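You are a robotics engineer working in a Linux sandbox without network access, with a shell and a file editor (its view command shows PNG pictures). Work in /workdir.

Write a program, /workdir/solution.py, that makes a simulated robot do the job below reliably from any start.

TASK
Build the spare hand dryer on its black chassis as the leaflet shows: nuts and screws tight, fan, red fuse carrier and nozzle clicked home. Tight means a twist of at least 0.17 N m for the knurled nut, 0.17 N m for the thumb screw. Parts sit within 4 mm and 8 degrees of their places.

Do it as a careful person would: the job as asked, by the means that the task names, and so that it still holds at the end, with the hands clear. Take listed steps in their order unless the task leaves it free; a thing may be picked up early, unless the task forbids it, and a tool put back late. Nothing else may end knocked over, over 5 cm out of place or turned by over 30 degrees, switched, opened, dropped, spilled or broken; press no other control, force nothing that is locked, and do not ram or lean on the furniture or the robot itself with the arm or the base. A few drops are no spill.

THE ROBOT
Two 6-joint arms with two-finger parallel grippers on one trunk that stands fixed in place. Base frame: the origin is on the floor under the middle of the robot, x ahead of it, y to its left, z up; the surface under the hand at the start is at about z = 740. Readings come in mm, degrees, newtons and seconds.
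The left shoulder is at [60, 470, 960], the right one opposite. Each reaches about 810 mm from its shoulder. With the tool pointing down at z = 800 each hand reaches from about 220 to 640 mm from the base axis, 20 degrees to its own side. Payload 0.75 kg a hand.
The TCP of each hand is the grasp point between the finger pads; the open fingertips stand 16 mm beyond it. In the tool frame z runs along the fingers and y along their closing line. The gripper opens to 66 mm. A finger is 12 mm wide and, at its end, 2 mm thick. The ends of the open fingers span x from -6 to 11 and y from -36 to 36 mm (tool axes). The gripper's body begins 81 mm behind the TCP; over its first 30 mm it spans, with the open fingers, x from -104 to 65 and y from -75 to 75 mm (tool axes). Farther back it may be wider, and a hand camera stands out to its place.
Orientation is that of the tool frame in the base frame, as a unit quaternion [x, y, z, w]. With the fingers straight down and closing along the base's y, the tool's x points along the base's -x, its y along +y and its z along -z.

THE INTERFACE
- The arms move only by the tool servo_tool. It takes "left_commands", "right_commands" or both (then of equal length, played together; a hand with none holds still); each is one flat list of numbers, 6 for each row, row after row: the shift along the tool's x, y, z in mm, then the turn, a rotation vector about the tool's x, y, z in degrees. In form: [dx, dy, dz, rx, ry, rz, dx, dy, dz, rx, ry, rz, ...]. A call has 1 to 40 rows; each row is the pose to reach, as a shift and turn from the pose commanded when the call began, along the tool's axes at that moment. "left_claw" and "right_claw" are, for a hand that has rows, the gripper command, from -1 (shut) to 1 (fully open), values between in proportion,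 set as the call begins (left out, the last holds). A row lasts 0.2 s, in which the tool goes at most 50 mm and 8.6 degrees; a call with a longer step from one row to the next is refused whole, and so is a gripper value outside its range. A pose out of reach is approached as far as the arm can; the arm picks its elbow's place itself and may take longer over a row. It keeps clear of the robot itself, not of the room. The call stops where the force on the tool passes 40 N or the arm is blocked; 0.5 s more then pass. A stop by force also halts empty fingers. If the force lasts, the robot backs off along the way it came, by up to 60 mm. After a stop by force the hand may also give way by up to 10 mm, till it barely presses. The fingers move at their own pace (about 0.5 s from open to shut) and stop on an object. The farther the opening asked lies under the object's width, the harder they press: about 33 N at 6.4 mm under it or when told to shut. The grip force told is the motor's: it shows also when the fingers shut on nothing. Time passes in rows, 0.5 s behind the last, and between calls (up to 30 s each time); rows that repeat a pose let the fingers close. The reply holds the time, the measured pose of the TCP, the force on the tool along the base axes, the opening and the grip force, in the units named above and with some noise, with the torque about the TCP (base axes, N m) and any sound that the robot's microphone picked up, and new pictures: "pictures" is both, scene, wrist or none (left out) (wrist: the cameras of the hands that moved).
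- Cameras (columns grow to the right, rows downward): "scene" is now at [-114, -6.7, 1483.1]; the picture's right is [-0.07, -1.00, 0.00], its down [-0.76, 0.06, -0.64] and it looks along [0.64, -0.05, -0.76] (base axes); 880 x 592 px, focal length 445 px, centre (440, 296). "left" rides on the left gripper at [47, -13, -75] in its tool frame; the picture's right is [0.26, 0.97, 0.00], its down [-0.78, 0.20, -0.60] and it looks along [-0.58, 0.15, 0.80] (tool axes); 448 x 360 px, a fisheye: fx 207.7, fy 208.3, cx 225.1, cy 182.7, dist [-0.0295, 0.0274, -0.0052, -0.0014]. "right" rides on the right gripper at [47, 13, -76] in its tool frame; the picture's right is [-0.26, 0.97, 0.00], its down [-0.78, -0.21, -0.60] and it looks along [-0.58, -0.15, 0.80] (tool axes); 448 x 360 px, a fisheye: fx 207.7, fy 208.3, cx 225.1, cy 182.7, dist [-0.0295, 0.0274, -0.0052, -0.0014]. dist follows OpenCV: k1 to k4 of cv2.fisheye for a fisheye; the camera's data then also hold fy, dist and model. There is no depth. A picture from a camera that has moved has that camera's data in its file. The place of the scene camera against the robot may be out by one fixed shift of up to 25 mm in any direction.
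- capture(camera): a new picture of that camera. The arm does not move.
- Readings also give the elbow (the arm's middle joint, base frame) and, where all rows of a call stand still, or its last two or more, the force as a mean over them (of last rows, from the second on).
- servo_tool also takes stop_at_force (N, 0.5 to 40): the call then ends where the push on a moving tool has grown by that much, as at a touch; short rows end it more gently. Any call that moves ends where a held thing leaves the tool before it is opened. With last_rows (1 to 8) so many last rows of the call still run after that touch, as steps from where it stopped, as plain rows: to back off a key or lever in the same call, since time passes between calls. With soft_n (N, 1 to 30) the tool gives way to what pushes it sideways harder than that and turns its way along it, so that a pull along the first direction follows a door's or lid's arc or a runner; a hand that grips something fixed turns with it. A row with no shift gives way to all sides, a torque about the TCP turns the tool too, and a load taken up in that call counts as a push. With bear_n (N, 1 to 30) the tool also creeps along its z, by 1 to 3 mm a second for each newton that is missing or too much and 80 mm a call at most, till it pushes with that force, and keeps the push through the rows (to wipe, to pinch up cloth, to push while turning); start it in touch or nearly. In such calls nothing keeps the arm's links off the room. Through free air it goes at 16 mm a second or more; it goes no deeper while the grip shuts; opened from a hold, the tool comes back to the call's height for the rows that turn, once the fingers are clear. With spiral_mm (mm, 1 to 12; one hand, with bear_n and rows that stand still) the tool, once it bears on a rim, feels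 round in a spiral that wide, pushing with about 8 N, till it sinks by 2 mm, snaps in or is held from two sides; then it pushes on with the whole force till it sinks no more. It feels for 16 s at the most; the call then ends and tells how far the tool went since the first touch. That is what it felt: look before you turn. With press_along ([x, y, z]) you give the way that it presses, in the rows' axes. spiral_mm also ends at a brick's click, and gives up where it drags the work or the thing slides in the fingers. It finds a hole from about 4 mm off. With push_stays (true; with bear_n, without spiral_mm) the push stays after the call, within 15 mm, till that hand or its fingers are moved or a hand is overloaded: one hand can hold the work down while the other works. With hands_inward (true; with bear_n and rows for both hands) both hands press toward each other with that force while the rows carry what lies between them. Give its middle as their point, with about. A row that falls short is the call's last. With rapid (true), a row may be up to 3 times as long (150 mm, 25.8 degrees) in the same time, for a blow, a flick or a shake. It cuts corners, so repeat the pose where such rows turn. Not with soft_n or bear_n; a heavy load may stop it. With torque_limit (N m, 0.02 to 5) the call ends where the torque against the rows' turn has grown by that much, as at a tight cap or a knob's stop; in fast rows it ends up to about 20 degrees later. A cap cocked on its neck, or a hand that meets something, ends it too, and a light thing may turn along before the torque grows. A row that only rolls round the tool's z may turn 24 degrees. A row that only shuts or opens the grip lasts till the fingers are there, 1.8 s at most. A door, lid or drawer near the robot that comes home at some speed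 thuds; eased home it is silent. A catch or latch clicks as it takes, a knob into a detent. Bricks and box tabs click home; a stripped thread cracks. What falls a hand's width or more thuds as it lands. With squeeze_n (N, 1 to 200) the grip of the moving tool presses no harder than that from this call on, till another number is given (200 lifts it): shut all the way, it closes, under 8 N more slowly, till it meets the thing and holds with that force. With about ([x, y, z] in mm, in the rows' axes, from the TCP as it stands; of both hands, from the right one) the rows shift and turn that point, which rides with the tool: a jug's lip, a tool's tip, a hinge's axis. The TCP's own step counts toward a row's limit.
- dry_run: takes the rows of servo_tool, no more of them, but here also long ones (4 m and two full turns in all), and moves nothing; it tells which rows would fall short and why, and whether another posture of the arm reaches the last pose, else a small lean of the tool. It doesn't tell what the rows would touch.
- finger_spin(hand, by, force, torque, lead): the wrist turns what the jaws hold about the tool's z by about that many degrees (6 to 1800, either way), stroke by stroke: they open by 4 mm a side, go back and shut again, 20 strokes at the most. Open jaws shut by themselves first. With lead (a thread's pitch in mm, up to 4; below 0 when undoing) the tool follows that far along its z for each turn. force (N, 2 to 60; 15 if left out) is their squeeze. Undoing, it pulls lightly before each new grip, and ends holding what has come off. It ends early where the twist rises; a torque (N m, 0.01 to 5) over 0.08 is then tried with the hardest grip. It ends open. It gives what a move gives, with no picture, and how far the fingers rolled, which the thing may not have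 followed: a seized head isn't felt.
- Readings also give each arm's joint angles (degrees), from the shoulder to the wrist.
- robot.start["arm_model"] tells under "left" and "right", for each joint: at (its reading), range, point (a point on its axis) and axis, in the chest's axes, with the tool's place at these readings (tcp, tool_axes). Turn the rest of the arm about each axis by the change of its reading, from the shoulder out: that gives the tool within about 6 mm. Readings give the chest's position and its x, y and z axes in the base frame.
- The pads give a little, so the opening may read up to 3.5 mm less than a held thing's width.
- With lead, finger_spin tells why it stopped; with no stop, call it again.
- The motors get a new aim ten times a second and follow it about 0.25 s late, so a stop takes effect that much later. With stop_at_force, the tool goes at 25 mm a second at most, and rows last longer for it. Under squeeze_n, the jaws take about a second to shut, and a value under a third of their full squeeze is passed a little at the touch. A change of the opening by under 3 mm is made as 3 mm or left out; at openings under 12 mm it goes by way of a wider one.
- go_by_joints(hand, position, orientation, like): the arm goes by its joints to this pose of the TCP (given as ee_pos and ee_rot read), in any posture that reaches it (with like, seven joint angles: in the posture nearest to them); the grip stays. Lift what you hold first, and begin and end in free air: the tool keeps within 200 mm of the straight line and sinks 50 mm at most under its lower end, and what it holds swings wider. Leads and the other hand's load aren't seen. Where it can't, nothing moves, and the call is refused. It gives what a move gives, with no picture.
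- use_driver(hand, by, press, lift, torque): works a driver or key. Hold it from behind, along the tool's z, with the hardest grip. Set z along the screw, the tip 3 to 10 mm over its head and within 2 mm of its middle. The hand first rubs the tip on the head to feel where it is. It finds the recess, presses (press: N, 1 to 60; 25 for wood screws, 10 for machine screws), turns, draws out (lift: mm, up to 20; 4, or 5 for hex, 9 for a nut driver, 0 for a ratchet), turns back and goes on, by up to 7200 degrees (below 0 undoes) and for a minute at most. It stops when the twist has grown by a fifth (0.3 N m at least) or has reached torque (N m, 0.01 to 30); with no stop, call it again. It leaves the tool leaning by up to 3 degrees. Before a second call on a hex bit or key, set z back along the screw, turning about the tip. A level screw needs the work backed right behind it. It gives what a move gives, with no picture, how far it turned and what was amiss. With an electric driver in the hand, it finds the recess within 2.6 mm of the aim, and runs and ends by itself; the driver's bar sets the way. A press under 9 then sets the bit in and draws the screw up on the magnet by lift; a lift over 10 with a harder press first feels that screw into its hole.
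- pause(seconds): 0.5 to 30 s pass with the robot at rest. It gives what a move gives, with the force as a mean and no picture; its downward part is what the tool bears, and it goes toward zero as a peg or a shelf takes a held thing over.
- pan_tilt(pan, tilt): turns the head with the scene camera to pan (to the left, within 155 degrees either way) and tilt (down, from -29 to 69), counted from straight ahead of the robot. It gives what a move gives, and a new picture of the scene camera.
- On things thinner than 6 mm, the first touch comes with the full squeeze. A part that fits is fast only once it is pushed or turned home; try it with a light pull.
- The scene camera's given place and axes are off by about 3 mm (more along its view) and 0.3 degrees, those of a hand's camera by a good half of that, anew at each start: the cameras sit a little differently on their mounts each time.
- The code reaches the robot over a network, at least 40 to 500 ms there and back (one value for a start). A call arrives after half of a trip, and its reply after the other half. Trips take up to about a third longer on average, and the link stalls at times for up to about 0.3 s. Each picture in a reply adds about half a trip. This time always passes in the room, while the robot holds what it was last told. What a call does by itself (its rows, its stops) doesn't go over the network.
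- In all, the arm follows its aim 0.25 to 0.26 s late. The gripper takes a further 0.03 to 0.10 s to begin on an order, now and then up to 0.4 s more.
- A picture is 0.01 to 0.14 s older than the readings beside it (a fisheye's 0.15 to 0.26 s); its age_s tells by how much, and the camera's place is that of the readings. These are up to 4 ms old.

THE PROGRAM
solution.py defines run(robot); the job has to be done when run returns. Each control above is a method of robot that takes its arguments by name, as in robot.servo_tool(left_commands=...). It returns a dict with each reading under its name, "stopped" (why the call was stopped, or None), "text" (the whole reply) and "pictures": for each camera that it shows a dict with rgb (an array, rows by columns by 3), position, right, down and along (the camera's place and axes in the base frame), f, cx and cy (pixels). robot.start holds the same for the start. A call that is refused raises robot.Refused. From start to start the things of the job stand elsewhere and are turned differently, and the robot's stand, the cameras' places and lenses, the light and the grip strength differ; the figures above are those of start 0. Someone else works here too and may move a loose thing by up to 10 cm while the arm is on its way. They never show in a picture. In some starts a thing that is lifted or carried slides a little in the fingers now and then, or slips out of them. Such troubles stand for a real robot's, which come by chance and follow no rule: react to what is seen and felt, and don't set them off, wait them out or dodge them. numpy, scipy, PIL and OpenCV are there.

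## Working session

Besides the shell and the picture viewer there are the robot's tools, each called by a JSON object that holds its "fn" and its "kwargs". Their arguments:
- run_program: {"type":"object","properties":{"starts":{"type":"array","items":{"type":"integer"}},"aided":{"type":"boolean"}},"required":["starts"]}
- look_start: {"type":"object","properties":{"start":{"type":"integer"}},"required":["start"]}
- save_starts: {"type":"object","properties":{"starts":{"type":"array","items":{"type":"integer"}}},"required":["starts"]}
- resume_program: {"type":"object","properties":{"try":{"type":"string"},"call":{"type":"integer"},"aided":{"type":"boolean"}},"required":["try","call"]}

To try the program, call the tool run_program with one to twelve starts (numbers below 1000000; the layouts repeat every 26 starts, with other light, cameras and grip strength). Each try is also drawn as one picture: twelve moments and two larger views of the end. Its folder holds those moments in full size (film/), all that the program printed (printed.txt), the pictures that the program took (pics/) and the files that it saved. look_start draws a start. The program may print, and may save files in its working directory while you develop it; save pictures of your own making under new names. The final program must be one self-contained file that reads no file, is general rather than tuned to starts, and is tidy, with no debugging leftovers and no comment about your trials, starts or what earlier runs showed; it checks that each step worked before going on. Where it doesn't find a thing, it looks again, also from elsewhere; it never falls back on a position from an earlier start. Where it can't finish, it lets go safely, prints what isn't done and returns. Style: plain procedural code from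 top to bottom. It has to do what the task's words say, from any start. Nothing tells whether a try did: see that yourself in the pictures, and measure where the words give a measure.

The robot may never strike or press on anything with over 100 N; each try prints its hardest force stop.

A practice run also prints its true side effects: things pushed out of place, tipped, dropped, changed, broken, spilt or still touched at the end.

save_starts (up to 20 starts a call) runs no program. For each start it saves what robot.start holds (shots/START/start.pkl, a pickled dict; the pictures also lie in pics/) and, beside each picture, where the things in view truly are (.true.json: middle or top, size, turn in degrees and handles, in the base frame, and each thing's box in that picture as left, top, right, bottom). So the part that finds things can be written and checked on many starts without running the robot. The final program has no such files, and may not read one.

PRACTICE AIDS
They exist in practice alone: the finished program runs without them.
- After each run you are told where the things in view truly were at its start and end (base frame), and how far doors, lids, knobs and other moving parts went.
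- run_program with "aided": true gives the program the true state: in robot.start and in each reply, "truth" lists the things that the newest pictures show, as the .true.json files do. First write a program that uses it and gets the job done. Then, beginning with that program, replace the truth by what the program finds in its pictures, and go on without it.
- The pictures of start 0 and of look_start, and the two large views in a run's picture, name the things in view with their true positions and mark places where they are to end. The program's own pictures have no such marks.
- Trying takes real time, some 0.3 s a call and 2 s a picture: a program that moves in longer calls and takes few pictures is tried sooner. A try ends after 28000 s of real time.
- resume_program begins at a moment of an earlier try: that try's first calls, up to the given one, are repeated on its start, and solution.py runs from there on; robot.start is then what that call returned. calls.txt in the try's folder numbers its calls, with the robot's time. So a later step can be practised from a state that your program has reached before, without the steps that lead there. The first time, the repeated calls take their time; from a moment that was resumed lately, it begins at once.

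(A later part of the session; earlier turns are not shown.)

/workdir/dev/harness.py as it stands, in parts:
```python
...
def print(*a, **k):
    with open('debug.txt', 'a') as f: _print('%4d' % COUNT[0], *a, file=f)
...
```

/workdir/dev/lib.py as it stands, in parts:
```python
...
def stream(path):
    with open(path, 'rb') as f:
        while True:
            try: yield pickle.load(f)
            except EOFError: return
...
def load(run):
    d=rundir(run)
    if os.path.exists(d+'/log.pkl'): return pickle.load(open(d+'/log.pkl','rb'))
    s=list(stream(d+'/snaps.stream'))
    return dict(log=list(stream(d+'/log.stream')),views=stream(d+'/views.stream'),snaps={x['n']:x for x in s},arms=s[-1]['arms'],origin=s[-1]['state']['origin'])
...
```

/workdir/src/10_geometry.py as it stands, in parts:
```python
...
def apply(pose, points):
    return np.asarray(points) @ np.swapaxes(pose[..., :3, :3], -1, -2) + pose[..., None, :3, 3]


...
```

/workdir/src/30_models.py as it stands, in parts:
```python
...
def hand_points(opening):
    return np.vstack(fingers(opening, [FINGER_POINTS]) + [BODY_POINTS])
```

```bash
cd /workdir; cat src/20_shapes.py src/30_models.py src/40_vision.py
```

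```text
# ---------------------------------------------------------------- shapes: sets of coloured convex solids

def cylinder(diameter, z0, z1, x=0.0, y=0.0):
    angles = np.radians(np.arange(0, 360, 15))
    ring = np.c_[np.cos(angles), np.sin(angles)] * diameter * 0.5025 + (x, y)
    return np.array([(*corner, z) for z in (z0, z1) for corner in ring])


def block(length, width, z0, z1, x=0.0, y=0.0, rounding=0.0):
    outline = []
    for quarter, (sx, sy) in enumerate([(1, 1), (-1, 1), (-1, -1), (1, -1)]):
        for angle in np.radians(90 * quarter + np.linspace(0, 90, 5 if rounding else 1)):
            outline.append((x + sx * (length / 2 - rounding) + rounding * np.cos(angle),
                            y + sy * (width / 2 - rounding) + rounding * np.sin(angle)))
    return np.array([(*corner, z) for z in (z0, z1) for corner in outline])


def solid(corners, colour, spacing=3.0):
    """A convex solid, with points along its edges and points over its skin."""
    hull = ConvexHull(corners)
    normals = hull.equations[:, :3]
    creases = {}
    for face, (triangle, neighbours) in enumerate(zip(hull.simplices, hull.neighbors)):
        for k, other in enumerate(neighbours):
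            if normals[face] @ normals[other] < 0.9999:
                creases[tuple(sorted(np.delete(triangle, k)))] = normals[face], normals[other]
    edges = []
    for (a, b), (face1, face2) in sorted(creases.items()):
        line = corners[b] - corners[a]
        count = int(norm(line) / spacing + 0.77) or 1
        for part in (np.arange(count) + 0.5) / count:
            edges.append([corners[a] + part * line, line / count, face1, face2])
    triangles = corners[hull.simplices]
    areas = norm(np.cross(triangles[:, 1] - triangles[:, 0], triangles[:, 2] - triangles[:, 0]), axis=1) / 2
    count = int(areas.sum() / (1.5 * spacing) ** 2) + 12
    faces = np.searchsorted(np.cumsum(areas), (np.arange(count) + 0.5) / count * areas.sum())
    weights = np.random.default_rng(0).dirichlet(np.ones(3), count)
    return dict(corners=corners, planes=np.unique(hull.equations.round(5), axis=0), flat=False,
                edges=np.array(edges), dark=np.full(len(edges), colour == 'black'),
                skin=np.stack([(triangles[faces] * weights[..., None]).sum(1), normals[faces]], 1),
                area=np.full(count, areas.sum() / count), colour=np.full(count, colour, object))


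def mark(corners, colour, facing=(0, 0, 1), spacing=3.0):
    """A hole, pocket or print on a face: the side of a thin solid that looks along facing."""
    piece = solid(corners, colour, spacing)
    rim = (piece['edges'][:, 2:] @ facing).max(1) > 0.8
    top = piece['skin'][:, 1] @ facing > 0.8
    edges = piece['edges'][rim]
    swap = edges[:, 3] @ facing > 0.8
    edges[swap] = edges[swap][:, [0, 1, 3, 2]]
    return dict(piece, flat=True, edges=edges, dark=piece['dark'][rim], skin=piece['skin'][top],
                area=piece['area'][top], colour=piece['colour'][top])


def end_marks(diameter, height, colour):
    return [mark(cylinder(diameter, height - 0.1, height), colour), mark(cylinder(diameter, 0, 0.1), colour, (0, 0, -1))]


def side_marks(length, thickness, z0, z1, colour, x=0.0):
    return [mark(block(length, 0.1, z0, z1, x, side * (thickness / 2 - 0.05)), colour, (0, side, 0)) for side in (1, -1)]


def depth_in(planes, points):
    """How deep the points lie in a convex solid; negative outside."""
    return -(points @ planes[:, :3].T + planes[:, 3]).max(-1)


def shape(*pieces):
    """Joins solids and marks, leaving out what one of them buries of another."""
    joined = {key: [] for key in ('edges', 'dark', 'printed', 'skin', 'area', 'colour')}
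    for piece in pieces:
        edges, skin = np.ones(len(piece['edges']), bool), np.ones(len(piece['skin']), bool)
        for other in pieces:
            if other is not piece and not (piece['flat'] and not other['flat']):
                edges &= depth_in(other['planes'], piece['edges'][:, 0]) < 0.2
                skin &= depth_in(other['planes'], piece['skin'][:, 0] + 0.02 * piece['skin'][:, 1]) < -0.1 * other['flat']
        joined['printed'].append(np.full(edges.sum(), piece['flat']))
        for key in ('edges', 'dark'):
            joined[key].append(piece[key][edges])
        for key in ('skin', 'area', 'colour'):
            joined[key].append(piece[key][skin])
    bodies = [piece for piece in pieces if not piece['flat']]
    return dict({key: np.concatenate(value) for key, value in joined.items()},
                hulls=[body['planes'] for body in bodies], solids=[body['corners'] for body in bodies],
                corners=np.vstack([body['corners'] for body in bodies]))


def surface_points(corners, spacing):
    piece = solid(corners, 'any', spacing)
    sharp = (piece['edges'][:, 2] * piece['edges'][:, 3]).sum(1) < 0.85
    return np.vstack([corners, piece['edges'][sharp, 0], piece['skin'][:, 0]])


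def hidden(points, eye, hulls):
    """Which points lie behind one of the convex solids, seen from the eye."""
    rays = points - eye
    end = 1 - 0.4 / norm(rays, axis=1)
    behind = np.zeros(len(points), bool)
    for planes in hulls:
        slope = rays @ planes[:, :3].T + 1e-9
        cut = (-planes[:, 3] - 0.2 - planes[:, :3] @ eye) / slope
        behind |= np.where(slope < 0, cut, 0).max(1) < np.minimum(np.where(slope > 0, cut, 1).min(1), end)
    return behind


# ---------------------------------------------------------------- what the things look like

TONE = np.array([[1 / 3, 1 / 3, 1 / 3], [0.7, -0.7, 0], [0.35, 0.35, -0.7]], np.float32).T
COLOUR_WEIGHT = 0.15
# For each colour: its worth, and the middle and the reach of its lightness, hue and saturation.
ANY = 1e3
COLOURS = {
    'black': (1.0, (-1.8, 0, 0), (1.25, ANY, 0.4)), 'dark': (1.0, (-1.8, 0, 0), (1.3, ANY, 0.4)),
    'brass': (1.0, (0, 72, 0.95), (ANY, 12, 0.6)), 'orange': (1.0, (0, 52, 1.05), (ANY, 14, 0.7)),
    'red': (1.0, (0, 30, 1.1), (ANY, 12, 0.87)), 'tan': (1.0, (-0.3, 67, 0.35), (0.9, 18, 0.18)),
    'purple': (1.0, (0, -52, 0.5), (ANY, 28, 0.36)), 'blue': (1.0, (0, -120, 0.6), (ANY, 24, 0.43)),
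    'green': (1.0, (0, 158, 0.8), (ANY, 30, 0.65)), 'wood': (1.0, (-0.3, 60, 0.6), (0.9, 14, 0.33)),
    'label': (3.0, (0, 75, 0.9), (ANY, 14, 0.55)), 'contact': (3.0, (0, 68, 0.7), (ANY, 20, 0.55)),
    'silver': (2.0, (0, 0, 0), (ANY, ANY, 0.22)), 'grille': (0.5, (-1.2, 0, 0.15), (0.65, ANY, 0.25)),
    'pleats': (0.5, (-0.3, 0, 0), (0.6, ANY, 0.2)), 'white': (0.1, (0.4, 0, 0), (0.28, ANY, 0.2))}

DECK = 15.3
STUDS = [(46.0, 58.0), (46.0, -58.0)]
POSTS = [(86.0, 69.0), (-86.0, -69.0)]
CHASSIS = shape(
    solid(block(200.3, 170.4, 1.1, DECK, rounding=10), 'black', 5),
    *[solid(cylinder(4.6, DECK, 43, *stud), 'steel', 4) for stud in STUDS],
    *[solid(cylinder(12, DECK, 92, *post), 'steel', 4) for post in POSTS],
    mark(block(23.7, 73.7, DECK - 0.1, DECK, -32.2, 0), 'black'),
    mark(block(17.7, 63.7, DECK - 0.1, DECK, -76.2, 0), 'black'),
    mark(block(61.7, 19.7, DECK - 0.1, DECK, -28.2, -66), 'black'),
    mark(block(17.7, 31.7, DECK - 0.1, DECK, -68.2, 60), 'black'),
    mark(cylinder(27.7, DECK - 0.1, DECK, -14.2, 62), 'black'))
BOARD = shape(solid(block(340, 780, -9, 0, -35, 0, rounding=12), 'board', 10))
BACKDROP = shape(solid(block(150, 440, -9, 340, 275, 10), 'paper', 100), solid(block(200, 600, -9, 100, 250, -480), 'cloth', 100))
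HOLDER = shape(solid(block(30, 90, 0, 14, rounding=4), 'wood'))

# Each part stands upright in its own frame, with the origin under its middle.
MOUNT = shape(solid(cylinder(19.6, 0, 12), 'black', 2), *end_marks(6.9, 12, 'black'))
MOTOR = shape(
    solid(block(139.5, 29.5, 0, 3.2, rounding=8), 'steel'),
    solid(np.vstack([cylinder(43.8, 3.2, 32.3), cylinder(40.8, 33, 33.8)[24:]]), 'steel'),
    solid(cylinder(11.5, 33.7, 35.1), 'brass', 2),
    solid(cylinder(4.7, 35.1, 49.4), 'steel', 2),
    solid(cylinder(44.2, 12, 27)[[4, 5, 6, 7, 8, 28, 29, 30, 31, 32]], 'label'),
    *[mark(cylinder(6.7, 3.1, 3.2, x), 'hole', spacing=2) for x in (58, -58)])
NUT = shape(solid(cylinder(22.5, 0, 14), 'brass', 2), *end_marks(5.8, 14, 'black'))
FAN = shape(
    solid(cylinder(55.8, 0, 18.6), 'orange'),
    mark(cylinder(42.6, 18.5, 18.6), 'orange'),
    mark(cylinder(13.7, 15.6, 15.7), 'orange'),
    mark(cylinder(4.6, 15.6, 15.7), 'hole'))
FILTER = shape(solid(block(57.3, 15.7, 0, 55.8), 'blue'), *side_marks(49.2, 15.7, 10.8, 52, 'pleats'))
HEATER = shape(solid(block(69.4, 19.7, 0, 55.7), 'tan'), *side_marks(56.1, 19.7, 15.2, 50.4, 'grille'))
FUSE = shape(solid(block(27.7, 13.4, 0, 27.8), 'red', 2),
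             *side_marks(6, 13.4, 1.9, 8.8, 'contact', 8), *side_marks(6, 13.4, 1.9, 8.8, 'contact', -8))
CAPACITOR = shape(solid(cylinder(23.6, 0, 50.5), 'purple'), mark(cylinder(19.6, 50.4, 51.6), 'silver'))
SENSOR = shape(solid(block(59.7, 13.9, 0, 12.4), 'white'), solid(block(55.5, 2.7, 12.4, 54.8), 'green'),
               solid(block(23.9, 8.9, 36, 49.2), 'dark'))
COVER = shape(
    solid(block(208, 177.8, 0, 88.6, rounding=12), 'white', 6),
    solid(cylinder(44.8, 91.6, 107, -36), 'white'),
    mark(cylinder(37.3, 106.9, 107, -36), 'black'),
    mark(block(11.3, 28.8, 91.5, 91.6, -80.3, rounding=2), 'black'),
    *[mark(cylinder(7.4, 91.5, 91.6, *post), 'black', spacing=2) for post in POSTS])
SCREW = shape(solid(cylinder(24, 10.8, 22.2), 'dark', 2), solid(cylinder(5, 0, 10.8), 'steel', 2))
NOZZLE = shape(solid(cylinder(53.3, 0, 26), 'chrome'),
               *[mark(block(2 * np.sqrt(23.2 ** 2 - y ** 2), 3.7, 25.9, 26, 0, y), 'black') for y in np.arange(-3.5, 4) * 5.9])

# The gripper in its tool frame; a finger's y counts outward from its inner face.
FINGER_TIP = np.array([(x, y, 15.0) for x in (-1.0, 8.9) for y in (-0.1, 1.0)]
                      + [(x, y, -15.0) for x in (-14.6, 13.8) for y in (4.3, 17.8)])
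FINGER_BLADE = np.array([(x, y, z) for xs, ys, z in [((-14.6, 13.8), (4.3, 17.8), -15.0), ((-28, 20), (8, 28), -50)]
                         for x in xs for y in ys])
FINGER_ROOT = np.array([(x, y, z) for y in (7.0, 30.0) for x, z in
                        [(18, -38), (26, -42), (29, -50), (27, -58), (20, -66), (20, -85), (-28, -85), (-28, -50)]])
HAND_BODY = [block(68, 158, -109, -77, -5), block(43, 74, -104, -58, 47), block(83, 58, -139, -88, -67),
             cylinder(84, -235, -105)]


def fingers(opening, pieces=(FINGER_TIP, FINGER_BLADE, FINGER_ROOT)):
    return [(piece + (0, opening / 2, 0)) * (1, side, 1) for side in (1, -1) for piece in pieces]


FINGER_POINTS = np.vstack([surface_points(FINGER_TIP, 5), surface_points(FINGER_BLADE, 8),
                           surface_points(FINGER_ROOT, 14)])
BODY_POINTS = np.vstack([surface_points(corners, 18) for corners in HAND_BODY])


def hand_points(opening):
    return np.vstack(fingers(opening, [FINGER_POINTS]) + [BODY_POINTS])

# ---------------------------------------------------------------- fitting shapes to pictures

def project(view, points):
    local = (points - view['pose'][:3, 3]) @ view['pose'][:3, :3]
    if view['lens'] is None:
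        scale = 1 / np.maximum(local[..., 2], 1)
    else:
        side = np.hypot(local[..., 0], local[..., 1]) + 1e-9
        angle = np.minimum(np.arctan2(side, local[..., 2]), 1.6)
        scale = angle * np.polyval(view['lens'], angle * angle) / side
    return local[..., :2] * scale[..., None] * view['focal'] + view['centre']


def project_with_slopes(view, points):
    """The pixels of points, and how far they move for a mm along x, y and z."""
    pixels = project(view, points + np.r_[np.zeros((1, 3)), 0.1 * np.eye(3)][:, None])
    return pixels[0], np.moveaxis(pixels[1:] - pixels[0], 0, -1) * 10


def sample(image, pixels):
    """The image's values at an array of pixels; zero outside of it."""
    pixels = np.asarray(pixels, np.float32)
    if pixels.size == 0:
        return np.zeros(pixels.shape[:-1] + image.shape[2:], np.float32)
    values = cv2.remap(image, pixels.reshape(len(pixels), -1, 2), None, cv2.INTER_LINEAR)
    return values.reshape(pixels.shape[:-1] + image.shape[2:])


def camera_pose(picture):
    pose = shift(*picture['position'])
    pose[:3, :3] = Rotation.from_matrix(np.c_[picture['right'], picture['down'], picture['along']]).as_matrix()
    return pose


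def make_view(picture, pose):
    """A picture with its camera's pose, its clear part and the directions of its edges."""
    rgb = np.asarray(picture['rgb'], np.float32)
    fisheye = picture.get('model') == 'fisheye'
    view = dict(rgb=rgb, pose=pose, lens=np.r_[picture['dist'][::-1], 1] if fisheye else None,
                focal=np.array([picture['f'], picture.get('fy', picture['f'])]),
                centre=np.array([picture['cx'], picture['cy']]) - 0.5,
                clear=np.zeros(rgb.shape[:2], np.float32), tone=rgb @ TONE, white=np.full(3, 150.0), hues={},
                blockers=[])
    view['clear'][3:-3, 3:-3] = 1
    if fisheye:
        rows, columns = np.indices(rgb.shape[:2])
        view['clear'] *= np.hypot(columns - view['centre'][0], rows - view['centre'][1]) < 1.04 * picture['f']
    smooth = cv2.GaussianBlur(view['tone'], (0, 0), 0.9)
    dx, dy = cv2.Sobel(smooth, -1, 1, 0) / 8, cv2.Sobel(smooth, -1, 0, 1) / 8
    tensor = np.dstack([(dx * dx - dy * dy).sum(2), (2 * dx * dy).sum(2), (dx * dx + dy * dy).sum(2)])
    tensor = cv2.GaussianBlur(tensor, (0, 0), 0.8)
    view['grain'] = tensor[..., :2] / (tensor[..., 2] + (1.5 + 0.02 * smooth[..., 0]) ** 2)[..., None]
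    return view


def blank_out(view, form, pose, margin=3):
    """Takes the pixels that a shape covers out of the view's clear part."""
    for corners in form['solids']:
        lines = corners[:, None, None] + (corners - corners[:, None])[:, ::len(corners) // 12 + 1, None] * [[0], [0.2], [0.5]]
        outline = cv2.convexHull(np.clip(project(view, apply(pose, lines.reshape(-1, 3))), -999, 1999).round().astype(np.int32))
        cv2.fillConvexPoly(view['clear'], outline, 0)
        cv2.polylines(view['clear'], [outline], True, 0, 2 * margin)


def placed_hulls(form, pose):
    return [planes @ inv(pose) for planes in form['hulls']]


def seen_edges(form, pose, view, stride=1):
    """The shape's edge points that the camera can see. For each: its place, pixel, slopes, the
    direction across the edge, its length in pixels and which side must be lighter (0: either)."""
    eye = apply(inv(pose), view['pose'][:3, 3])[0]
    edges, printed, dark = form['edges'][::stride], form['printed'][::stride], form['dark'][::stride]
    facing = (edges[:, 2:] * unit(eye - edges[:, :1])).sum(-1).T
    front1, front2 = facing > 0
    sharp = (edges[:, 2] * edges[:, 3]).sum(1) < 0.85
    chosen = np.nonzero(np.where(printed, facing[0] > 0.25, np.where(sharp, front1 | front2, front1 != front2)))[0]
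    if len(form['hulls']) > 1:
        chosen = chosen[~hidden(edges[chosen, 0], eye, form['hulls'])]
    chosen = chosen[~hidden(apply(pose, edges[chosen, 0]), view['pose'][:3, 3], view['blockers'])]
    points, along, face1, face2 = np.moveaxis(edges[chosen] @ pose[:3, :3].T, 1, 0)
    points = points + pose[:3, 3]
    pixels, slopes = project_with_slopes(view, points)
    along = np.einsum('nij,nj->ni', slopes, along)
    across = unit(along[:, ::-1] * (1, -1))
    lighter = np.where((front1 & front2)[chosen, None], (face1 - face2) * np.sign(face1 - face2)[:, 2:], face1 + face2)
    lighter = np.where(printed[chosen, None], face2, lighter)
    sign = np.sign(np.einsum('ni,nij,nj->n', across, slopes, lighter)) * dark[chosen]
    return points, pixels, slopes, across, norm(along, axis=1) * stride, sign


def edge_offsets(view, pixels, across, sign, radius):
    """How far across from each pixel the picture has an edge, and how sure that is."""
    steps = np.arange(-radius - 1, radius + 1.1, 0.5)
    line = pixels[:, None] + across[:, None] * steps[:, None]
    along = across[:, None, ::-1] * (1, -1)
    profile = sum(sample(view['tone'], line + along * side) for side in (-1.3, 0, 1.3)) / 3
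    change = profile[:, 2:] - profile[:, :-2]
    strength = norm(change, axis=2) * (change[..., 0] * sign[:, None] >= 0)
    before, here, after = strength[:, :-2], strength[:, 1:-1], strength[:, 2:]
    contrast = here / (profile[:, 2:-2, 0] + 30) * ((here >= before) & (here > after))
    best = np.arange(len(pixels)), (np.minimum(contrast, 0.16) * np.exp(-(steps[2:-2] / radius) ** 2)).argmax(1)
    bend = np.minimum(before[best] - 2 * here[best] + after[best], -1e-6)
    offsets = steps[2:-2][best[1]] + np.clip(0.25 * (before[best] - after[best]) / bend, -0.3, 0.3)
    found = pixels + across * offsets[:, None]
    aligned = (sample(view['grain'], found) * doubled(across)).sum(1)
    return offsets, np.clip(contrast[best] / 0.03 - 0.6, 0, 1) * np.clip(aligned * 4, 0, 1)


def doubled(directions):
    return np.c_[directions[:, 0] ** 2 - directions[:, 1] ** 2, 2 * directions[:, 0] * directions[:, 1]]


def fit(form, pose, views, spread, radii=(5, 4, 3, 2, 2), expected=None):
    """Moves a shape's edges onto those of the pictures, as far as the spread (the standard
    deviations or the covariance of a nudge) around the expected pose allows. Returns the pose,
    the information that the pictures gave, and the matched and the visible edge length in pixels."""
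    expected = pose if expected is None else expected
    prior = inv(np.diag(np.square(spread)) if np.ndim(spread) == 1 else spread)
    for radius in radii:
        rows = []
        for view in views:
            points, pixels, slopes, across, length, sign = seen_edges(form, pose, view)
            offsets, sure = edge_offsets(view, pixels, across, sign, radius)
            pull = np.einsum('ni,nij->nj', across, slopes)
            spin = np.radians(np.cross(points - pose[:3, 3], pull))
            rows.append(np.c_[pull, spin, offsets, sure, length * (sample(view['clear'], pixels) > 0.99)])
        rows = np.vstack(rows)
        jacobian, (offsets, sure, length) = rows[:, :6], rows[:, 6:].T
        step = np.zeros(6)
        for scale in np.maximum(np.array([1, 0.5, 0.25, 0.2]) * radius, 0.5):
            weight = sure * np.minimum(length, 6) / 3 / (1 + ((offsets - jacobian @ step) / scale) ** 2) ** 2
            weight /= 1 + weight.sum() / (60 * len(views))
            information = jacobian.T @ (jacobian * weight[:, None])
            step = np.linalg.solve(information + prior, jacobian.T @ (weight * offsets) + prior @ gap(pose, expected))
        pose = nudge(pose, step)
    matched = (length * sure * np.exp(-((offsets - jacobian @ step) / 1.1) ** 2)).sum()
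    return pose, information, matched, length.sum()


def balance(view, blockers):
    """Takes the colour of the lit grey board as the view's white."""
    points = grid(np.arange(-200, 131, 10), np.arange(-385, 386, 10), [0])
    pixels = project(view, points[~hidden(points, view['pose'][:3, 3], blockers)])
    colours = sample(view['rgb'], pixels[sample(view['clear'], pixels) > 0.99])
    if len(colours) > 20:
        level = np.percentile(colours.sum(1), [45, 85])
        view['white'] = np.median(colours[(colours.sum(1) >= level[0]) & (colours.sum(1) <= level[1])], 0)
    view['hues'] = {}


def colour_features(view):
    """Per pixel: lightness against the board, hue and saturation."""
    red, green, blue = np.moveaxis(cv2.GaussianBlur(view['rgb'], (0, 0), 0.7) / view['white'].astype(np.float32), 2, 0)
    light = (red + green + blue) / 3 + 0.05
    redness, yellowness = (red - green) / light, ((red + green) / 2 - blue) / light
    hue = (np.degrees(np.arctan2(yellowness, redness)) + 160) % 360 - 160
    return np.dstack([np.log(light), hue, np.hypot(redness, yellowness)])


def likeness(view, colour):
    """Per pixel: how much it speaks for (above zero) or against a colour, or for a busy pattern.
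    Glare speaks against none."""
    if colour not in view['hues']:
        if 'features' not in view['hues']:
            view['hues']['features'] = colour_features(view)
        if colour == 'busy':
            likely = 2 * norm(view['grain'], axis=2) - 1
        else:
            worth, middle, reach = COLOURS[colour]
            distance = np.square(np.square((view['hues']['features'] - np.float32(middle)) / np.float32(reach)))
            likely = worth * (2 / (1 + distance @ np.ones(3, np.float32)) - 1)
            if colour != 'white':
                likely = np.maximum(likely, worth * np.clip(view['hues']['features'][..., 0] * 8 - 1.8, -1, 0))
        view['hues'][colour] = (likely * view['clear']).astype(np.float32)
    return view['hues'][colour]


def colour_scores(form, pose, view, shifts, stride=1):
    """How well the colours of a shape's skin agree with the view, for each shift of the shape."""
    eye = apply(inv(pose), view['pose'][:3, 3])[0]
    skin = form['skin'][::stride]
    rays = eye - skin[:, 0]
    area = form['area'][::stride] * stride * (rays * skin[:, 1]).sum(1) / norm(rays, axis=1) ** 3 * view['focal'][0] ** 2
    chosen = np.nonzero(area > 0)[0]
    if len(form['hulls']) > 1:
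        chosen = chosen[~hidden(skin[chosen, 0], eye, form['hulls'])]
    chosen = chosen[~hidden(apply(pose, skin[chosen, 0]), view['pose'][:3, 3], view['blockers'])]
    pixels, slopes = project_with_slopes(view, apply(pose, skin[chosen, 0]))
    pixels = pixels[:, None] + shifts @ np.swapaxes(slopes, 1, 2)
    colours, area = form['colour'][::stride][chosen], area[chosen]
    scores = np.zeros(len(shifts))
    for colour in set(colours) & set(COLOURS):
        scores += area[colours == colour] @ sample(likeness(view, colour), pixels[colours == colour])
    return scores


def suits(form, pose, views, shifts=np.zeros((1, 3))):
    """How well a shape's edges and colours suit the views, for each shift, and how many pixels of edge show."""
    scores, shown = np.zeros(len(shifts)), 0.0
    edge_stride, skin_stride = len(form['edges']) // 500 * 2 + 1, len(form['skin']) // 250 + 1
    for view in views:
        _, pixels, slopes, across, length, _ = seen_edges(form, pose, view, edge_stride)
        shown += length @ sample(view['clear'], pixels)
        pixels = pixels[:, None] + shifts @ np.swapaxes(slopes, 1, 2)
        aligned = np.einsum('nkc,nc->nk', sample(view['grain'], pixels), doubled(across))
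        scores += length @ ((aligned - 0.3) * sample(view['clear'], pixels))
        scores += COLOUR_WEIGHT * colour_scores(form, pose, view, shifts, skin_stride if len(shifts) > 1 else 1)
    return scores, shown


def slide(form, poses, views, reach, step):
    """Slides each pose over the table by up to reach to where it best suits the views.
    Returns the poses so found, the best first."""
    shifts = grid(*[np.arange(-reach, reach + 0.01, step)] * 2, [0])
    scores = np.array([suits(form, pose, views, shifts)[0] for pose in poses])
    return [shift(*shifts[scores[k].argmax()]) @ poses[k] for k in np.argsort(-scores.max(1))]
```

```bash
cd /workdir; cat dev/b1.py; cat dev/y3.py; cat dev/lib.py; cat dev/j.py; cat dev/w2.py; ls runs/038_start26 runs/040_start0
```

```text
exec(open('/workdir/dev/lib.py').read())
import collections
D=[d for k in range(3) for d in pickle.load(open(f'runs/040_start{k}/body.pkl','rb'))]
print(collections.Counter(d[3] for d in D))
A={h:dict(shoulder=np.array([60,470*s,960.])) for h,s in (('left',1),('right',-1))}
good=[];bad=[];gq=[];bq=[]
for h,path,k,why in D:
    ok=path[8:] if k is None else path[8:k]
    if len(ok): good+=list(forward(A[h],ok[::-1][::3])); gq+=list(ok[::-1][::3])
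    if k is not None and 'body' in why: bad.append(forward(A[h],path[k])); bq.append(path[k])
good=np.array(good); bad=np.array(bad); print(len(good),len(bad))
pickle.dump((good,bad,np.array(gq),np.array(bq)),open('dev/body.pkl','wb'))
P=hand_points(66)
G=apply(good,P); B=apply(bad,P)
# for each x limit, z limit: how deep the hand goes into the box
res=[]
for X in range(130,240,5):
  for Z in range(840,1000,5):
    g=np.minimum(X-G[...,0],Z-G[...,2]).max(1); b=np.minimum(X-B[...,0],Z-B[...,2]).max(1)
    res.append(((g>0).sum()+(b<0).sum(),X,Z,(g>0).sum(),(b<0).sum()))
print(sorted(res)[:5])
_,X,Z,_,_=min(res); g=np.minimum(X-G[...,0],Z-G[...,2]); b=np.minimum(X-B[...,0],Z-B[...,2])
print(np.percentile(b.max(1),[0,1,5,10,25,50,75,100]),np.percentile(g.max(1),[90,95,99,100]))
for i in np.argsort(b.max(1))[:25]: print(b[i].max().round(),P[b[i].argmax()].round(),B[i,b[i].argmax()].round(),np.round(bq[i]))
START=int(os.getcwd().split('start')[-1])
def test(robot):
    import re
    wake(robot); use(None); arm=ARMS['right' if START%4 else 'left']; s=-arm['side']; rng=np.random.default_rng(START); out=[]
    while len(out)<400:
        T=shift(rng.uniform(150,400),-s*rng.uniform(-200,550),rng.uniform(745,950))@turn('z',rng.uniform(0,360))@turn('y',rng.uniform(0,70))@turn('z',rng.uniform(0,360))@turn('x',180)
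        q=backward(arm,T)
        if leeway(q)<1: continue
        via=np.r_[q[0]*rng.uniform(.3,1),-75,70,q[3:]]
        path=np.vstack([np.linspace(arm['command'],via,9)[1:],np.linspace(via,q,33)[1:]])
        try: r=robot.dry_run(**{arm['name']+'_commands':untwist(inv(forward(arm,arm['command']))@forward(arm,path)).ravel().tolist()})
        except robot.Refused: continue
        m=re.search(r'\(row (\d+): ([^;]*);',r['text'])
        out.append((arm['name'],path,int(m.group(1))-1 if m else None,m.group(2) if m else ''))
    pickle.dump(out,open('body.pkl','wb'))
def run(robot): guarded(test,robot)
import glob,pickle,json,time,sys,os
for _f in sorted(glob.glob('/workdir/src/*.py')): exec(compile(open(_f).read(),_f,'exec'))
np.set_printoptions(precision=2, suppress=True, linewidth=170)
def tile(ims,n):
    ims=list(ims)
    while len(ims)%n: ims.append(ims[0]*0)
    return np.vstack([np.hstack(ims[i:i+n]) for i in range(0,len(ims),n)])
def out(im,name='m'): cv2.imwrite(f'/workdir/pics/{name}.png',np.ascontiguousarray(np.clip(im,0,255).astype('u1')[...,::-1]))
def draw(view,items,z=2,centre=None,size=None,gamma=1,mask=False):
    im=255*(view['rgb']/255)**gamma
    if mask: im=im*(0.6+0.4*view['clear'][...,None])+(1-view['clear'][...,None])*np.array([0,0,60])
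    o=np.zeros(2)
    if centre is not None:
        o=np.round(project(view,np.array(centre,float))-np.array(size)/z/2); w,h=size
    else: h,w=int(im.shape[0]*z),int(im.shape[1]*z)
    M=np.array([[z,0,-o[0]*z+(z-1)/2],[0,z,-o[1]*z+(z-1)/2]],float)
    im=np.clip(cv2.warpAffine(im.astype('f4'),M,(w,h),flags=cv2.INTER_CUBIC),0,255).astype('u1').copy()
    for k,(form,pose) in enumerate(items):
        U=seen_edges(form,pose,view)[1]
        for u in (U-o)*z+(z-1)/2:
            if abs(u).max()<1e4: cv2.circle(im,(int(round(u[0])),int(round(u[1]))),0 if z<3 else 1,[(255,0,0),(0,255,0),(0,255,255),(255,0,255)][k%4],-1)
    return im
def ortho(view,z,x0,x1,y0,y1,res):
    P=grid(np.arange(x1,x0,-res),np.arange(y1,y0,-res),[z]).reshape(len(np.arange(x1,x0,-res)),-1,3)
    return sample(view['rgb'],project(view,P))
def readtool(r,h):
    T=shift(*r[h+'_ee_pos']); T[:3,:3]=Rotation.from_quat(r[h+'_ee_rot']).as_matrix(); return T
def bundle(make,par,groups,sig=2.0,rounds=(5,4,3,2,2,2),fixed=(),quiet=False):
    """groups: dict(views,pose,spread,arg,blockers). make(par,arg)->form"""
    keys=[k for k in par if k not in fixed]; par=dict(par); p0=dict(par)
    for g in groups: g.setdefault('exp',g['pose'])
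    for R in rounds:
        cache={}
        A=np.eye(len(keys))/sig**2; b=np.array([p0[k]-par[k] for k in keys])/sig**2; ms=[]
        for g in groups:
            a=g.get('arg')
            if a not in cache:
                f=make(par,a); ds=[]
                for k in keys:
                    f2=make({**par,k:par[k]+1e-4},a)
                    ds.append((f2['edges'][:,0]-f['edges'][:,0])/1e-4 if f2['edges'].shape==f['edges'].shape and abs(f2['edges'][:,0]-f['edges'][:,0]).max()<1e-3 else 0*f['edges'][:,0])
                from scipy.spatial import cKDTree
                cache[a]=f,np.array(ds),cKDTree(f['edges'][:,0])
            f,ds,tree=cache[a]; bl=g.get('blockers',())
            g['pose'],_,m,t=fit(f,g['pose'],g['views'],g['spread'],(R,R,max(2,R-1)),g['exp']); T=g['pose']; g['m']=m/max(t,1); ms.append(g['m'])
            rows=[]
            for v in g['views']:
                P,U,J,N,ln,sg=seen_edges(f,T,v); off,sure=edge_offsets(v,U,N,sg,R)
                i=tree.query(apply(inv(T),P))[1]; pull=np.einsum('ni,nij->nj',N,J)
                w=sure*np.minimum(ln,6)/3*(sample(v['clear'],U)>.99)/(1+(off/max(.6,R/3))**2)**2
                rows.append(np.c_[np.einsum('knj,nj->nk',ds[:,i],pull@T[:3,:3]),pull,np.radians(np.cross(P-T[:3,3],pull)),off]*np.sqrt(w)[:,None])
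            r=np.vstack(rows); H=r.T@r; n=len(keys); pr=np.diag(1/np.square(g['spread']))
            H[n:-1,n:-1]+=pr; H[n:-1,-1]+=pr@gap(T,g['exp'])
            Q=H[:n,n:-1]@inv(H[n:-1,n:-1]); A+=H[:n,:n]-Q@H[n:-1,:n]; b+=H[:n,-1]-Q@H[n:-1,-1]
        d=np.linalg.solve(A,b); par.update({k:par[k]+x for k,x in zip(keys,d)})
    if not quiet: print({k:round(float(par[k]),2) for k in keys},'match',np.round(np.percentile(ms,[10,50,90]),2))
    return par
def revive(v):
    h,w=v['rgb'].shape[:2]
    pic=dict(rgb=v['rgb'],f=v['focal'][0],fy=v['focal'][1],cx=v['centre'][0]+.5,cy=v['centre'][1]+.5)
    if v['lens'] is not None: pic.update(model='fisheye',dist=v['lens'][:-1][::-1])
    n=make_view(pic,v['pose']); n.update({k:x for k,x in v.items() if k not in('rgb','clear')}); n['clear']=np.unpackbits(v['clear'])[:h*w].reshape(h,w).astype('f4'); return n
def stream(path):
    with open(path, 'rb') as f:
        while True:
            try: yield pickle.load(f)
            except EOFError: return
def rundir(run): return '/workdir/runs/'+run if os.path.exists('/workdir/runs/'+run) else glob.glob(f'/workdir/runs/{run}*')[0]
def load(run):
    d=rundir(run)
    if os.path.exists(d+'/log.pkl'): return pickle.load(open(d+'/log.pkl','rb'))
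    s=list(stream(d+'/snaps.stream'))
    return dict(log=list(stream(d+'/log.stream')),views=stream(d+'/views.stream'),snaps={x['n']:x for x in s},arms=s[-1]['arms'],origin=s[-1]['state']['origin'])
def recall(L,n):
    c=L['snaps'][n]
    PARTS[:] = [dict(p, kind=KINDS[p['kind']], flaws=KINDS[p['kind']]['flaws'].copy()) for p in c['parts']]
    ARMS.update({k: dict(a, held=None if a['held'] is None else PARTS[a['held']]) for k, a in c['arms'].items()})
    STATE.update(c['state']); STATE['reading']=[e[2] for e in L['log'] if e[4]<=n and 'left_ee_pos' in e[2]][-1]
def raw(v): return dict(v,rgb=v['rgb'].astype('f4'))
def restore_ck(name):
    c = pickle.load(open('/workdir/ck/%s.pkl' % name, 'rb'))
    PARTS[:] = [dict(p, kind=KINDS[p['kind']]) for p in c['parts']]
    ARMS.update({n: dict(a, held=None if a['held'] is None else PARTS[a['held']]) for n, a in c['arms'].items()})
    STATE.update(c['state'])
    if not named('chassis'): PARTS.insert(0, dict(kind=KINDS['chassis'], pose=EYE, home=True))
def named(n): return [p for p in PARTS if p['kind']['name'] == n]
exec(open('/workdir/dev/lib.py').read())
L=load(sys.argv[1]); a,b=int(sys.argv[2]),int(sys.argv[3]); last=None
for c,kw,r,t,n in L['log']:
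    if not a<=n<=b: continue
    hs=[h for h in ('left','right') if h+'_commands' in kw or kw.get('hand')==h]
    if not hs: print(n,c); continue
    h=hs[0]; recall(L,n); arm=ARMS[h]; q=joints(arm); T=tool_pose(arm,q)
    rows=np.reshape(kw.get(h+'_commands',np.zeros(6)),(-1,6))
    print(n,h[0],c[0],len(rows),'pad',apply(T,PAD)[0].round(1),'q',q.round(),'lag',(arm['command']+arm['sag']-q).round(1),'F',np.array(r[h+'_wrist_force']).round(),r[h+'_opening'],'P' if 'pictures' in kw else '',(r['stopped'] or '')[:70])
exec(open('/workdir/dev/lib.py').read())
run=sys.argv[1]; calls=eval(sys.argv[2]); names=sys.argv[3].split(',') if len(sys.argv)>3 else []; z=float(sys.argv[4]) if len(sys.argv)>4 else 1.15
vs=[v for v in stream(rundir(run)+'/views.stream') if not calls or v['call'] in calls]; ims=[]
if not calls: print([(v['call'],v['tag']) for v in vs]); sys.exit()
for v in vs:
    v=raw(v); v['blockers']=[]; items=[(KINDS[n]['form'],p) for n,p in v['parts'] if p is not None and (n in names or 'all' in names)]
    if v['tag']=='scene': im=cv2.resize(draw(v,items,1.5,gamma=.8),(515,414),interpolation=cv2.INTER_AREA) if len(vs)>1 else draw(v,items,1.6,gamma=.8)
    else: im=draw(v,items,z,gamma=.8) if z<1.3 else draw(v,items,z,apply(v['tool'],PAD+(0,0,8))[0],(515,414),.8)
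    cv2.putText(im,'%d %s'%(v['call'],v['tag']),(3,14),0,.5,(255,255,0)); ims.append(im)
out(tile(ims,min(3,len(ims))))
runs/038_start26:
calls.txt
film
film.png
log.stream
pics
printed.txt
snaps.stream
solution.py
views.stream

runs/040_start0:
body.pkl
calls.txt
debug.txt
film
film.png
log.stream
pics
printed.txt
snaps.stream
solution.py
```

View /workdir/start0/pics/000_scene.png

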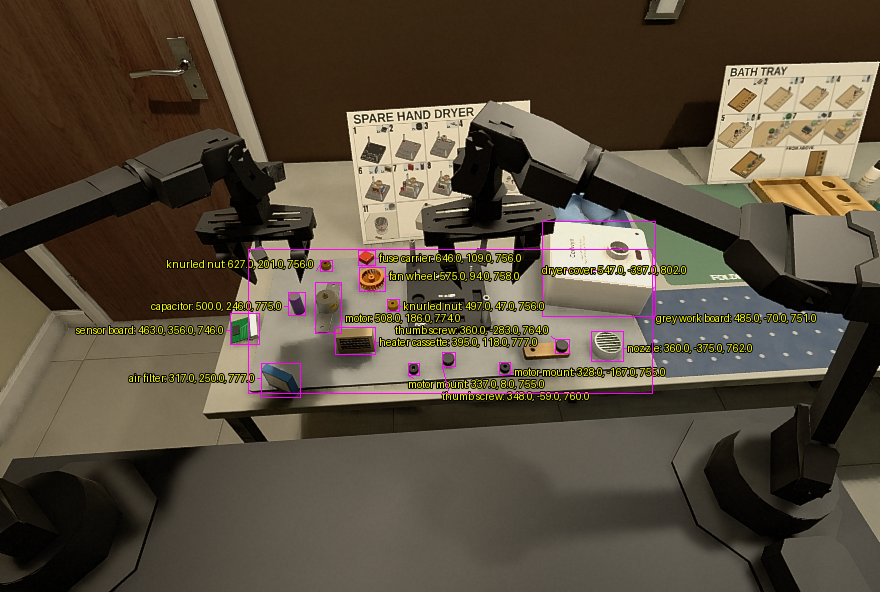

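```bash
cd /workdir; cat > dev/b2.py <<'EOF'
exec(open('/workdir/dev/lib.py').read())
good,bad,gq,bq=pickle.load(open('dev/body.pkl','rb'))
P=hand_points(66)[::2]
G=apply(good,P).astype('f4'); B=apply(bad,P).astype('f4'); print(G.shape,B.shape)
def depth(W,X,Z,Y,R,Zc):
    x,y,z=W[...,0],abs(W[...,1]),W[...,2]
    box=np.minimum(np.minimum(X-x,Z-z),Y-y)
    col=np.minimum(R-np.hypot(x-60,y-470),Zc-z)
    return np.maximum(box,col).max(1)
p=np.array([170,840,700,120,1000.])
def cost(p):
    g=depth(G,*p); b=depth(B,*p)
    return np.clip(g,0,20).sum()*.3+np.clip(-b,0,40).sum()
for it in range(4):
    for k in range(5):
        c=[]
        for d in np.arange(-60,61,5):
            q=p.copy(); q[k]+=d; c.append((cost(q),abs(d),d))
        p[k]+=min(c)[2]
    print(p,cost(p))
g=depth(G,*p); b=depth(B,*p)
print('bad',np.percentile(b,[0,1,2,5,10,25,50,75,100]),'good',np.percentile(g,[80,90,95,99,100]))
for i in np.argsort(b)[:20]: print(b[i].round(),bad[i][:3,3].round(),bad[i][:3,2].round(1),np.round(bq[i]), B[i][B[i][:,0].argmin()].round())
print()
for i in np.argsort(-g)[:10]: print(g[i].round(),good[i][:3,3].round(),good[i][:3,2].round(1),np.round(gq[i]))
EOF
python3 dev/b2.py
```

```text
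(11227, 545, 3) (235, 545, 3)
[175. 835. 645.  80. 945.] 275.19095077514646
[175. 835. 615.  85. 925.] 242.4458297729492
[175. 835. 615.  95. 915.] 201.23280334472656
[175. 835. 600. 100. 910.] 186.30159759521484
bad [-15.78 -10.84  -3.18  -1.71  -0.48   2.02   5.71   9.89  24.14] good [-95.39 -57.09 -31.36  -2.72  15.67]
-16.0 [172. 402. 946.] [ 0.  -0.7 -0.7] [  38. -114.  146.  -38.   90.  -46.] [ 85. 496. 987.]
-12.0 [ 197. -509.  850.] [-0.8 -0.4 -0.4] [  7. -53. 119. -16.  89. -69.] [ 166. -504.  871.]
-11.0 [ 184. -440.  867.] [-0.8  0.1 -0.6] [  2. -67. 125.   7.  84. 131.] [ 158. -417.  880.]
-11.0 [ 198. -518.  846.] [-0.8 -0.4 -0.5] [  5. -56. 121. -18.  85. -40.] [ 165. -508.  861.]
-4.0 [ 325. -335.  789.] [ 0.5 -0.2 -0.8] [ 47. -64. 132. -71.  33. -52.] [ 165. -308.  844.]
-3.0 [ 230. -237.  838.] [ 0.3 -0.4 -0.9] [ 72. -65. 114. -31.  61.  42.] [ 111. -148. 1025.]
-3.0 [198. -61. 863.] [ 0.3  0.4 -0.9] [ 76. -67. 109. -27.  22. 135.] [  93. -146. 1060.]
-3.0 [ 196. -211.  790.] [-0.8 -0.4 -0.5] [  50.  -32.   83.   18.   97. -101.] [ 178. -236.  809.]
-3.0 [ 211. -243.  797.] [-0.2  0.2 -1. ] [ 45. -69. 127.  28.  36.  48.] [ 146. -258.  868.]
-2.0 [ 204. -481.  798.] [-0.4  0.3 -0.8] [-19. -67. 133.  13.  56. -62.] [ 161. -514.  884.]
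-2.0 [217. 204. 836.] [-0.  0. -1.] [ -58.  -70.  115.   -2.   47. -116.] [138. 219. 917.]
-2.0 [225.  44. 801.] [-0.1 -0.1 -1. ] [ 71. -27.  46.   4.  75.  23.] [155.  82. 883.]
-2.0 [ 233. -137.  798.] [ 0.   0.1 -1. ] [ 62. -59. 108.   1.  34. -72.] [133. -91. 930.]
-2.0 [ 218. -251.  847.] [ 0.4 -0.2 -0.9] [ 73. -75. 125. -34.  50. -13.] [  88. -205. 1042.]
-1.0 [158. -51. 864.] [ 0.1 -0.4 -0.9] [-79. -51.  81.  -3.  37. -88.] [ 79.   8. 939.]
-1.0 [212.  47. 824.] [-0.7  0.2 -0.7] [-59. -25.  50. -27. 102.  20.] [176.  48. 836.]
-1.0 [ 208. -320.  792.] [-0.5  0.2 -0.9] [ 24. -63. 128.  30.  52.  35.] [ 169. -328.  880.]
-1.0 [ 202. -366.  779.] [-0.6 -0.  -0.8] [ 22. -57. 124.  14.  59. -11.] [ 176. -339.  779.]
-1.0 [ 193. -184.  859.] [ 0.   0.3 -1. ] [ 60. -81. 126.  17.  30.  61.] [ 116. -234.  951.]
-1.0 [ 217. -511.  842.] [ 0.  -0.1 -1. ] [ -10.  -99.  146.   -5.   41. -129.] [ 129. -515.  943.]

16.0 [ 246. -157.  806.] [ 0.3 -0.6 -0.8] [ 74. -43.  87. -29.  78.  82.]
15.0 [ 282. -287.  799.] [ 0.5 -0.6 -0.7] [ 68. -52. 117. -51.  63.  51.]
14.0 [ 243. -194.  847.] [ 0.5 -0.7 -0.4] [ 80. -41.  90. -41.  95.  95.]
13.0 [ 204. -518.  882.] [ 0.4  0.6 -0.7] [ -70.  -85.  142.   38.   73. -111.]
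12.0 [ 264. -560.  798.] [ 0.6  0.6 -0.5] [-67. -52. 133.  59.  62. -78.]
11.0 [ 289. -316.  836.] [ 0.9  0.1 -0.5] [  68.  -61.  152. -120.   63.  161.]
10.0 [197. -84. 758.] [-0.2 -0.1 -1. ] [ 66. -41.  86.  11.  57.  61.]
10.0 [ 354. -374.  760.] [ 0.7 -0.5 -0.4] [ 54. -38. 127. -92.  64.  31.]
10.0 [ 236. -394.  778.] [-0.  -0.5 -0.9] [ 43. -64. 132. -26.  45.  55.]
9.0 [ 265. -274.  838.] [ 0.8 -0.3 -0.6] [ 78. -63. 129. -66.  60. 107.]
```

```bash
cd /workdir; cat > /tmp/a.py <<'EOF'
exec(open('/workdir/dev/lib.py').read())
import collections
for s in (26,27,29,30,34,36,42,45,60,71,84,97):
    ks=collections.Counter(); ex=[]
    for c,kw,r,t,n in stream(f'runs/038_start{s}/log.stream'):
        for k in r:
            if not k.startswith(('left_','right_')) and k not in ('text','stopped','truth','clock','chest position','chest axes','head pan, tilt'): 
                ks[k]+=1
                if 'reach' in k: ex.append((n,r[k]))
    print(s,dict(ks)); 
    for e in ex[:3]: print('    ',e)
EOF
python3 /tmp/a.py | cut -c1-330
```

```text
26 {"left joints allow a turn about the tool's z of": 681, "right joints allow a turn about the tool's z of": 1160, 'taken': 64, 'left hand out of reach, approached as far as the arm can': 1, 'stops so far': 1494, 'stopped in row 4 (right hand)': 3, 'stopped in row 6 (right hand)': 1, 'right hand out of reach, approached as far 
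     (112, "row 18 (row 18: the arm would meet the robot's body; short by 10.0 mm and 1.0 degrees)")
     (458, "row 1 (row 1: the arm can't take that pose from this posture; short by 0.0 mm and 4.0 degrees)")
     (790, "row 10 (row 10: the arm would meet the robot's body; short by 15.0 mm and 4.0 degrees)")
27 {"left joints allow a turn about the tool's z of": 178, "right joints allow a turn about the tool's z of": 602, 'taken': 19, 'left hand out of reach, approached as far as the arm can': 1, 'right hand out of reach, approached as far as the arm can': 2, 'stops so far': 647, 'stopped in row 10 (right hand)': 1, 'heard': 3}
     (88, "row 12 (row 12: the arm would meet the robot's body; short by 6.0 mm and 1.0 degrees)")
     (121, "row 11 (row 11: the arm would meet the robot's body; short by 4.0 mm and 5.0 degrees)")
     (127, "row 20 (row 20: the arm would meet the robot's body; short by 2.0 mm and 8.0 degrees)")
29 {"left joints allow a turn about the tool's z of": 187, "right joints allow a turn about the tool's z of": 97, 'taken': 7, 'left hand out of reach, approached as far as the arm can': 4, 'right hand out of reach, approached as far as the arm can': 11, 'heard': 1}
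     (84, "row 8 (row 8: the arm would meet the robot's body; short by 4.0 mm and 7.0 degrees)")
     (104, "row 11 (row 11: the arm would meet the robot's body; short by 13.0 mm and 2.0 degrees)")
     (114, "row 13 (row 13: the arm would meet the robot's body; short by 33.0 mm and 4.0 degrees)")
30 {"left joints allow a turn about the tool's z of": 378, "right joints allow a turn about the tool's z of": 122, 'taken': 17, 'heard': 2}
34 {"left joints allow a turn about the tool's z of": 350, "right joints allow a turn about the tool's z of": 568, 'taken': 24, 'left hand out of reach, approached as far as the arm can': 1, 'heard': 3, 'stopped in row 4 (left hand)': 1, 'stops so far': 123, 'stopped in row 3 (right hand)': 1}
     (112, "row 10 (row 10: the arm would meet the robot's body; short by 3.0 mm and 2.0 degrees)")
36 {"left joints allow a turn about the tool's z of": 232, "right joints allow a turn about the tool's z of": 111, 'taken': 13, 'left hand out of reach, approached as far as the arm can': 5, 'heard': 2, 'stops so far': 56, 'stopped in row 12 (left hand)': 1, 'right hand out of reach, approached as far as the arm can': 7, 'stoppe
     (277, "row 2 (row 2: the arm would meet the robot's body; short by 5.0 mm and 0.0 degrees)")
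     (278, "row 2 (row 2: the arm would meet the robot's body; short by 5.0 mm and 0.0 degrees)")
     (281, "row 3 (row 3: the arm would meet the robot's body; short by 4.0 mm and 1.0 degrees)")
42 {"left joints allow a turn about the tool's z of": 68, "right joints allow a turn about the tool's z of": 41, 'taken': 2, 'right hand out of reach, approached as far as the arm can': 1, 'stops so far': 3, 'stopped in row 16 (right hand)': 1}
     (111, "row 8 (row 8: the arm would meet the robot's body; short by 6.0 mm and 6.0 degrees)")
45 {"left joints allow a turn about the tool's z of": 336, "right joints allow a turn about the tool's z of": 75, 'taken': 11}
60 {"left joints allow a turn about the tool's z of": 69, "right joints allow a turn about the tool's z of": 61, 'taken': 2, 'right hand out of reach, approached as far as the arm can': 4}
     (120, "row 20 (row 20: the arm would meet the robot's body; short by 15.0 mm and 2.0 degrees)")
     (122, "row 5 (row 5: the arm would meet the robot's body; short by 5.0 mm and 10.0 degrees)")
     (132, 'row 12 (row 12: joint 5 at its end (1 is at the shoulder); short by 11.0 mm and 3.0 degrees)')
71 {"left joints allow a turn about the tool's z of": 311, "right joints allow a turn about the tool's z of": 94, 'taken': 12}
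84 {"left joints allow a turn about the tool's z of": 76, "right joints allow a turn about the tool's z of": 101, 'taken': 3, 'right hand out of reach, approached as far as the arm can': 11}
     (117, "row 6 (row 6: the arm would meet the robot's body; short by 6.0 mm and 6.0 degrees)")
     (131, 'row 19 (row 19: joint 6 at its end (1 is at the shoulder); short by 6.0 mm and 6.0 degrees)')
     (154, 'row 7 (row 7: joint 4 at its end (1 is at the shoulder); short by 5.0 mm and 7.0 degrees)')
97 {"left joints allow a turn about the tool's z of": 84, "right joints allow a turn about the tool's z of": 57, 'taken': 6}
```

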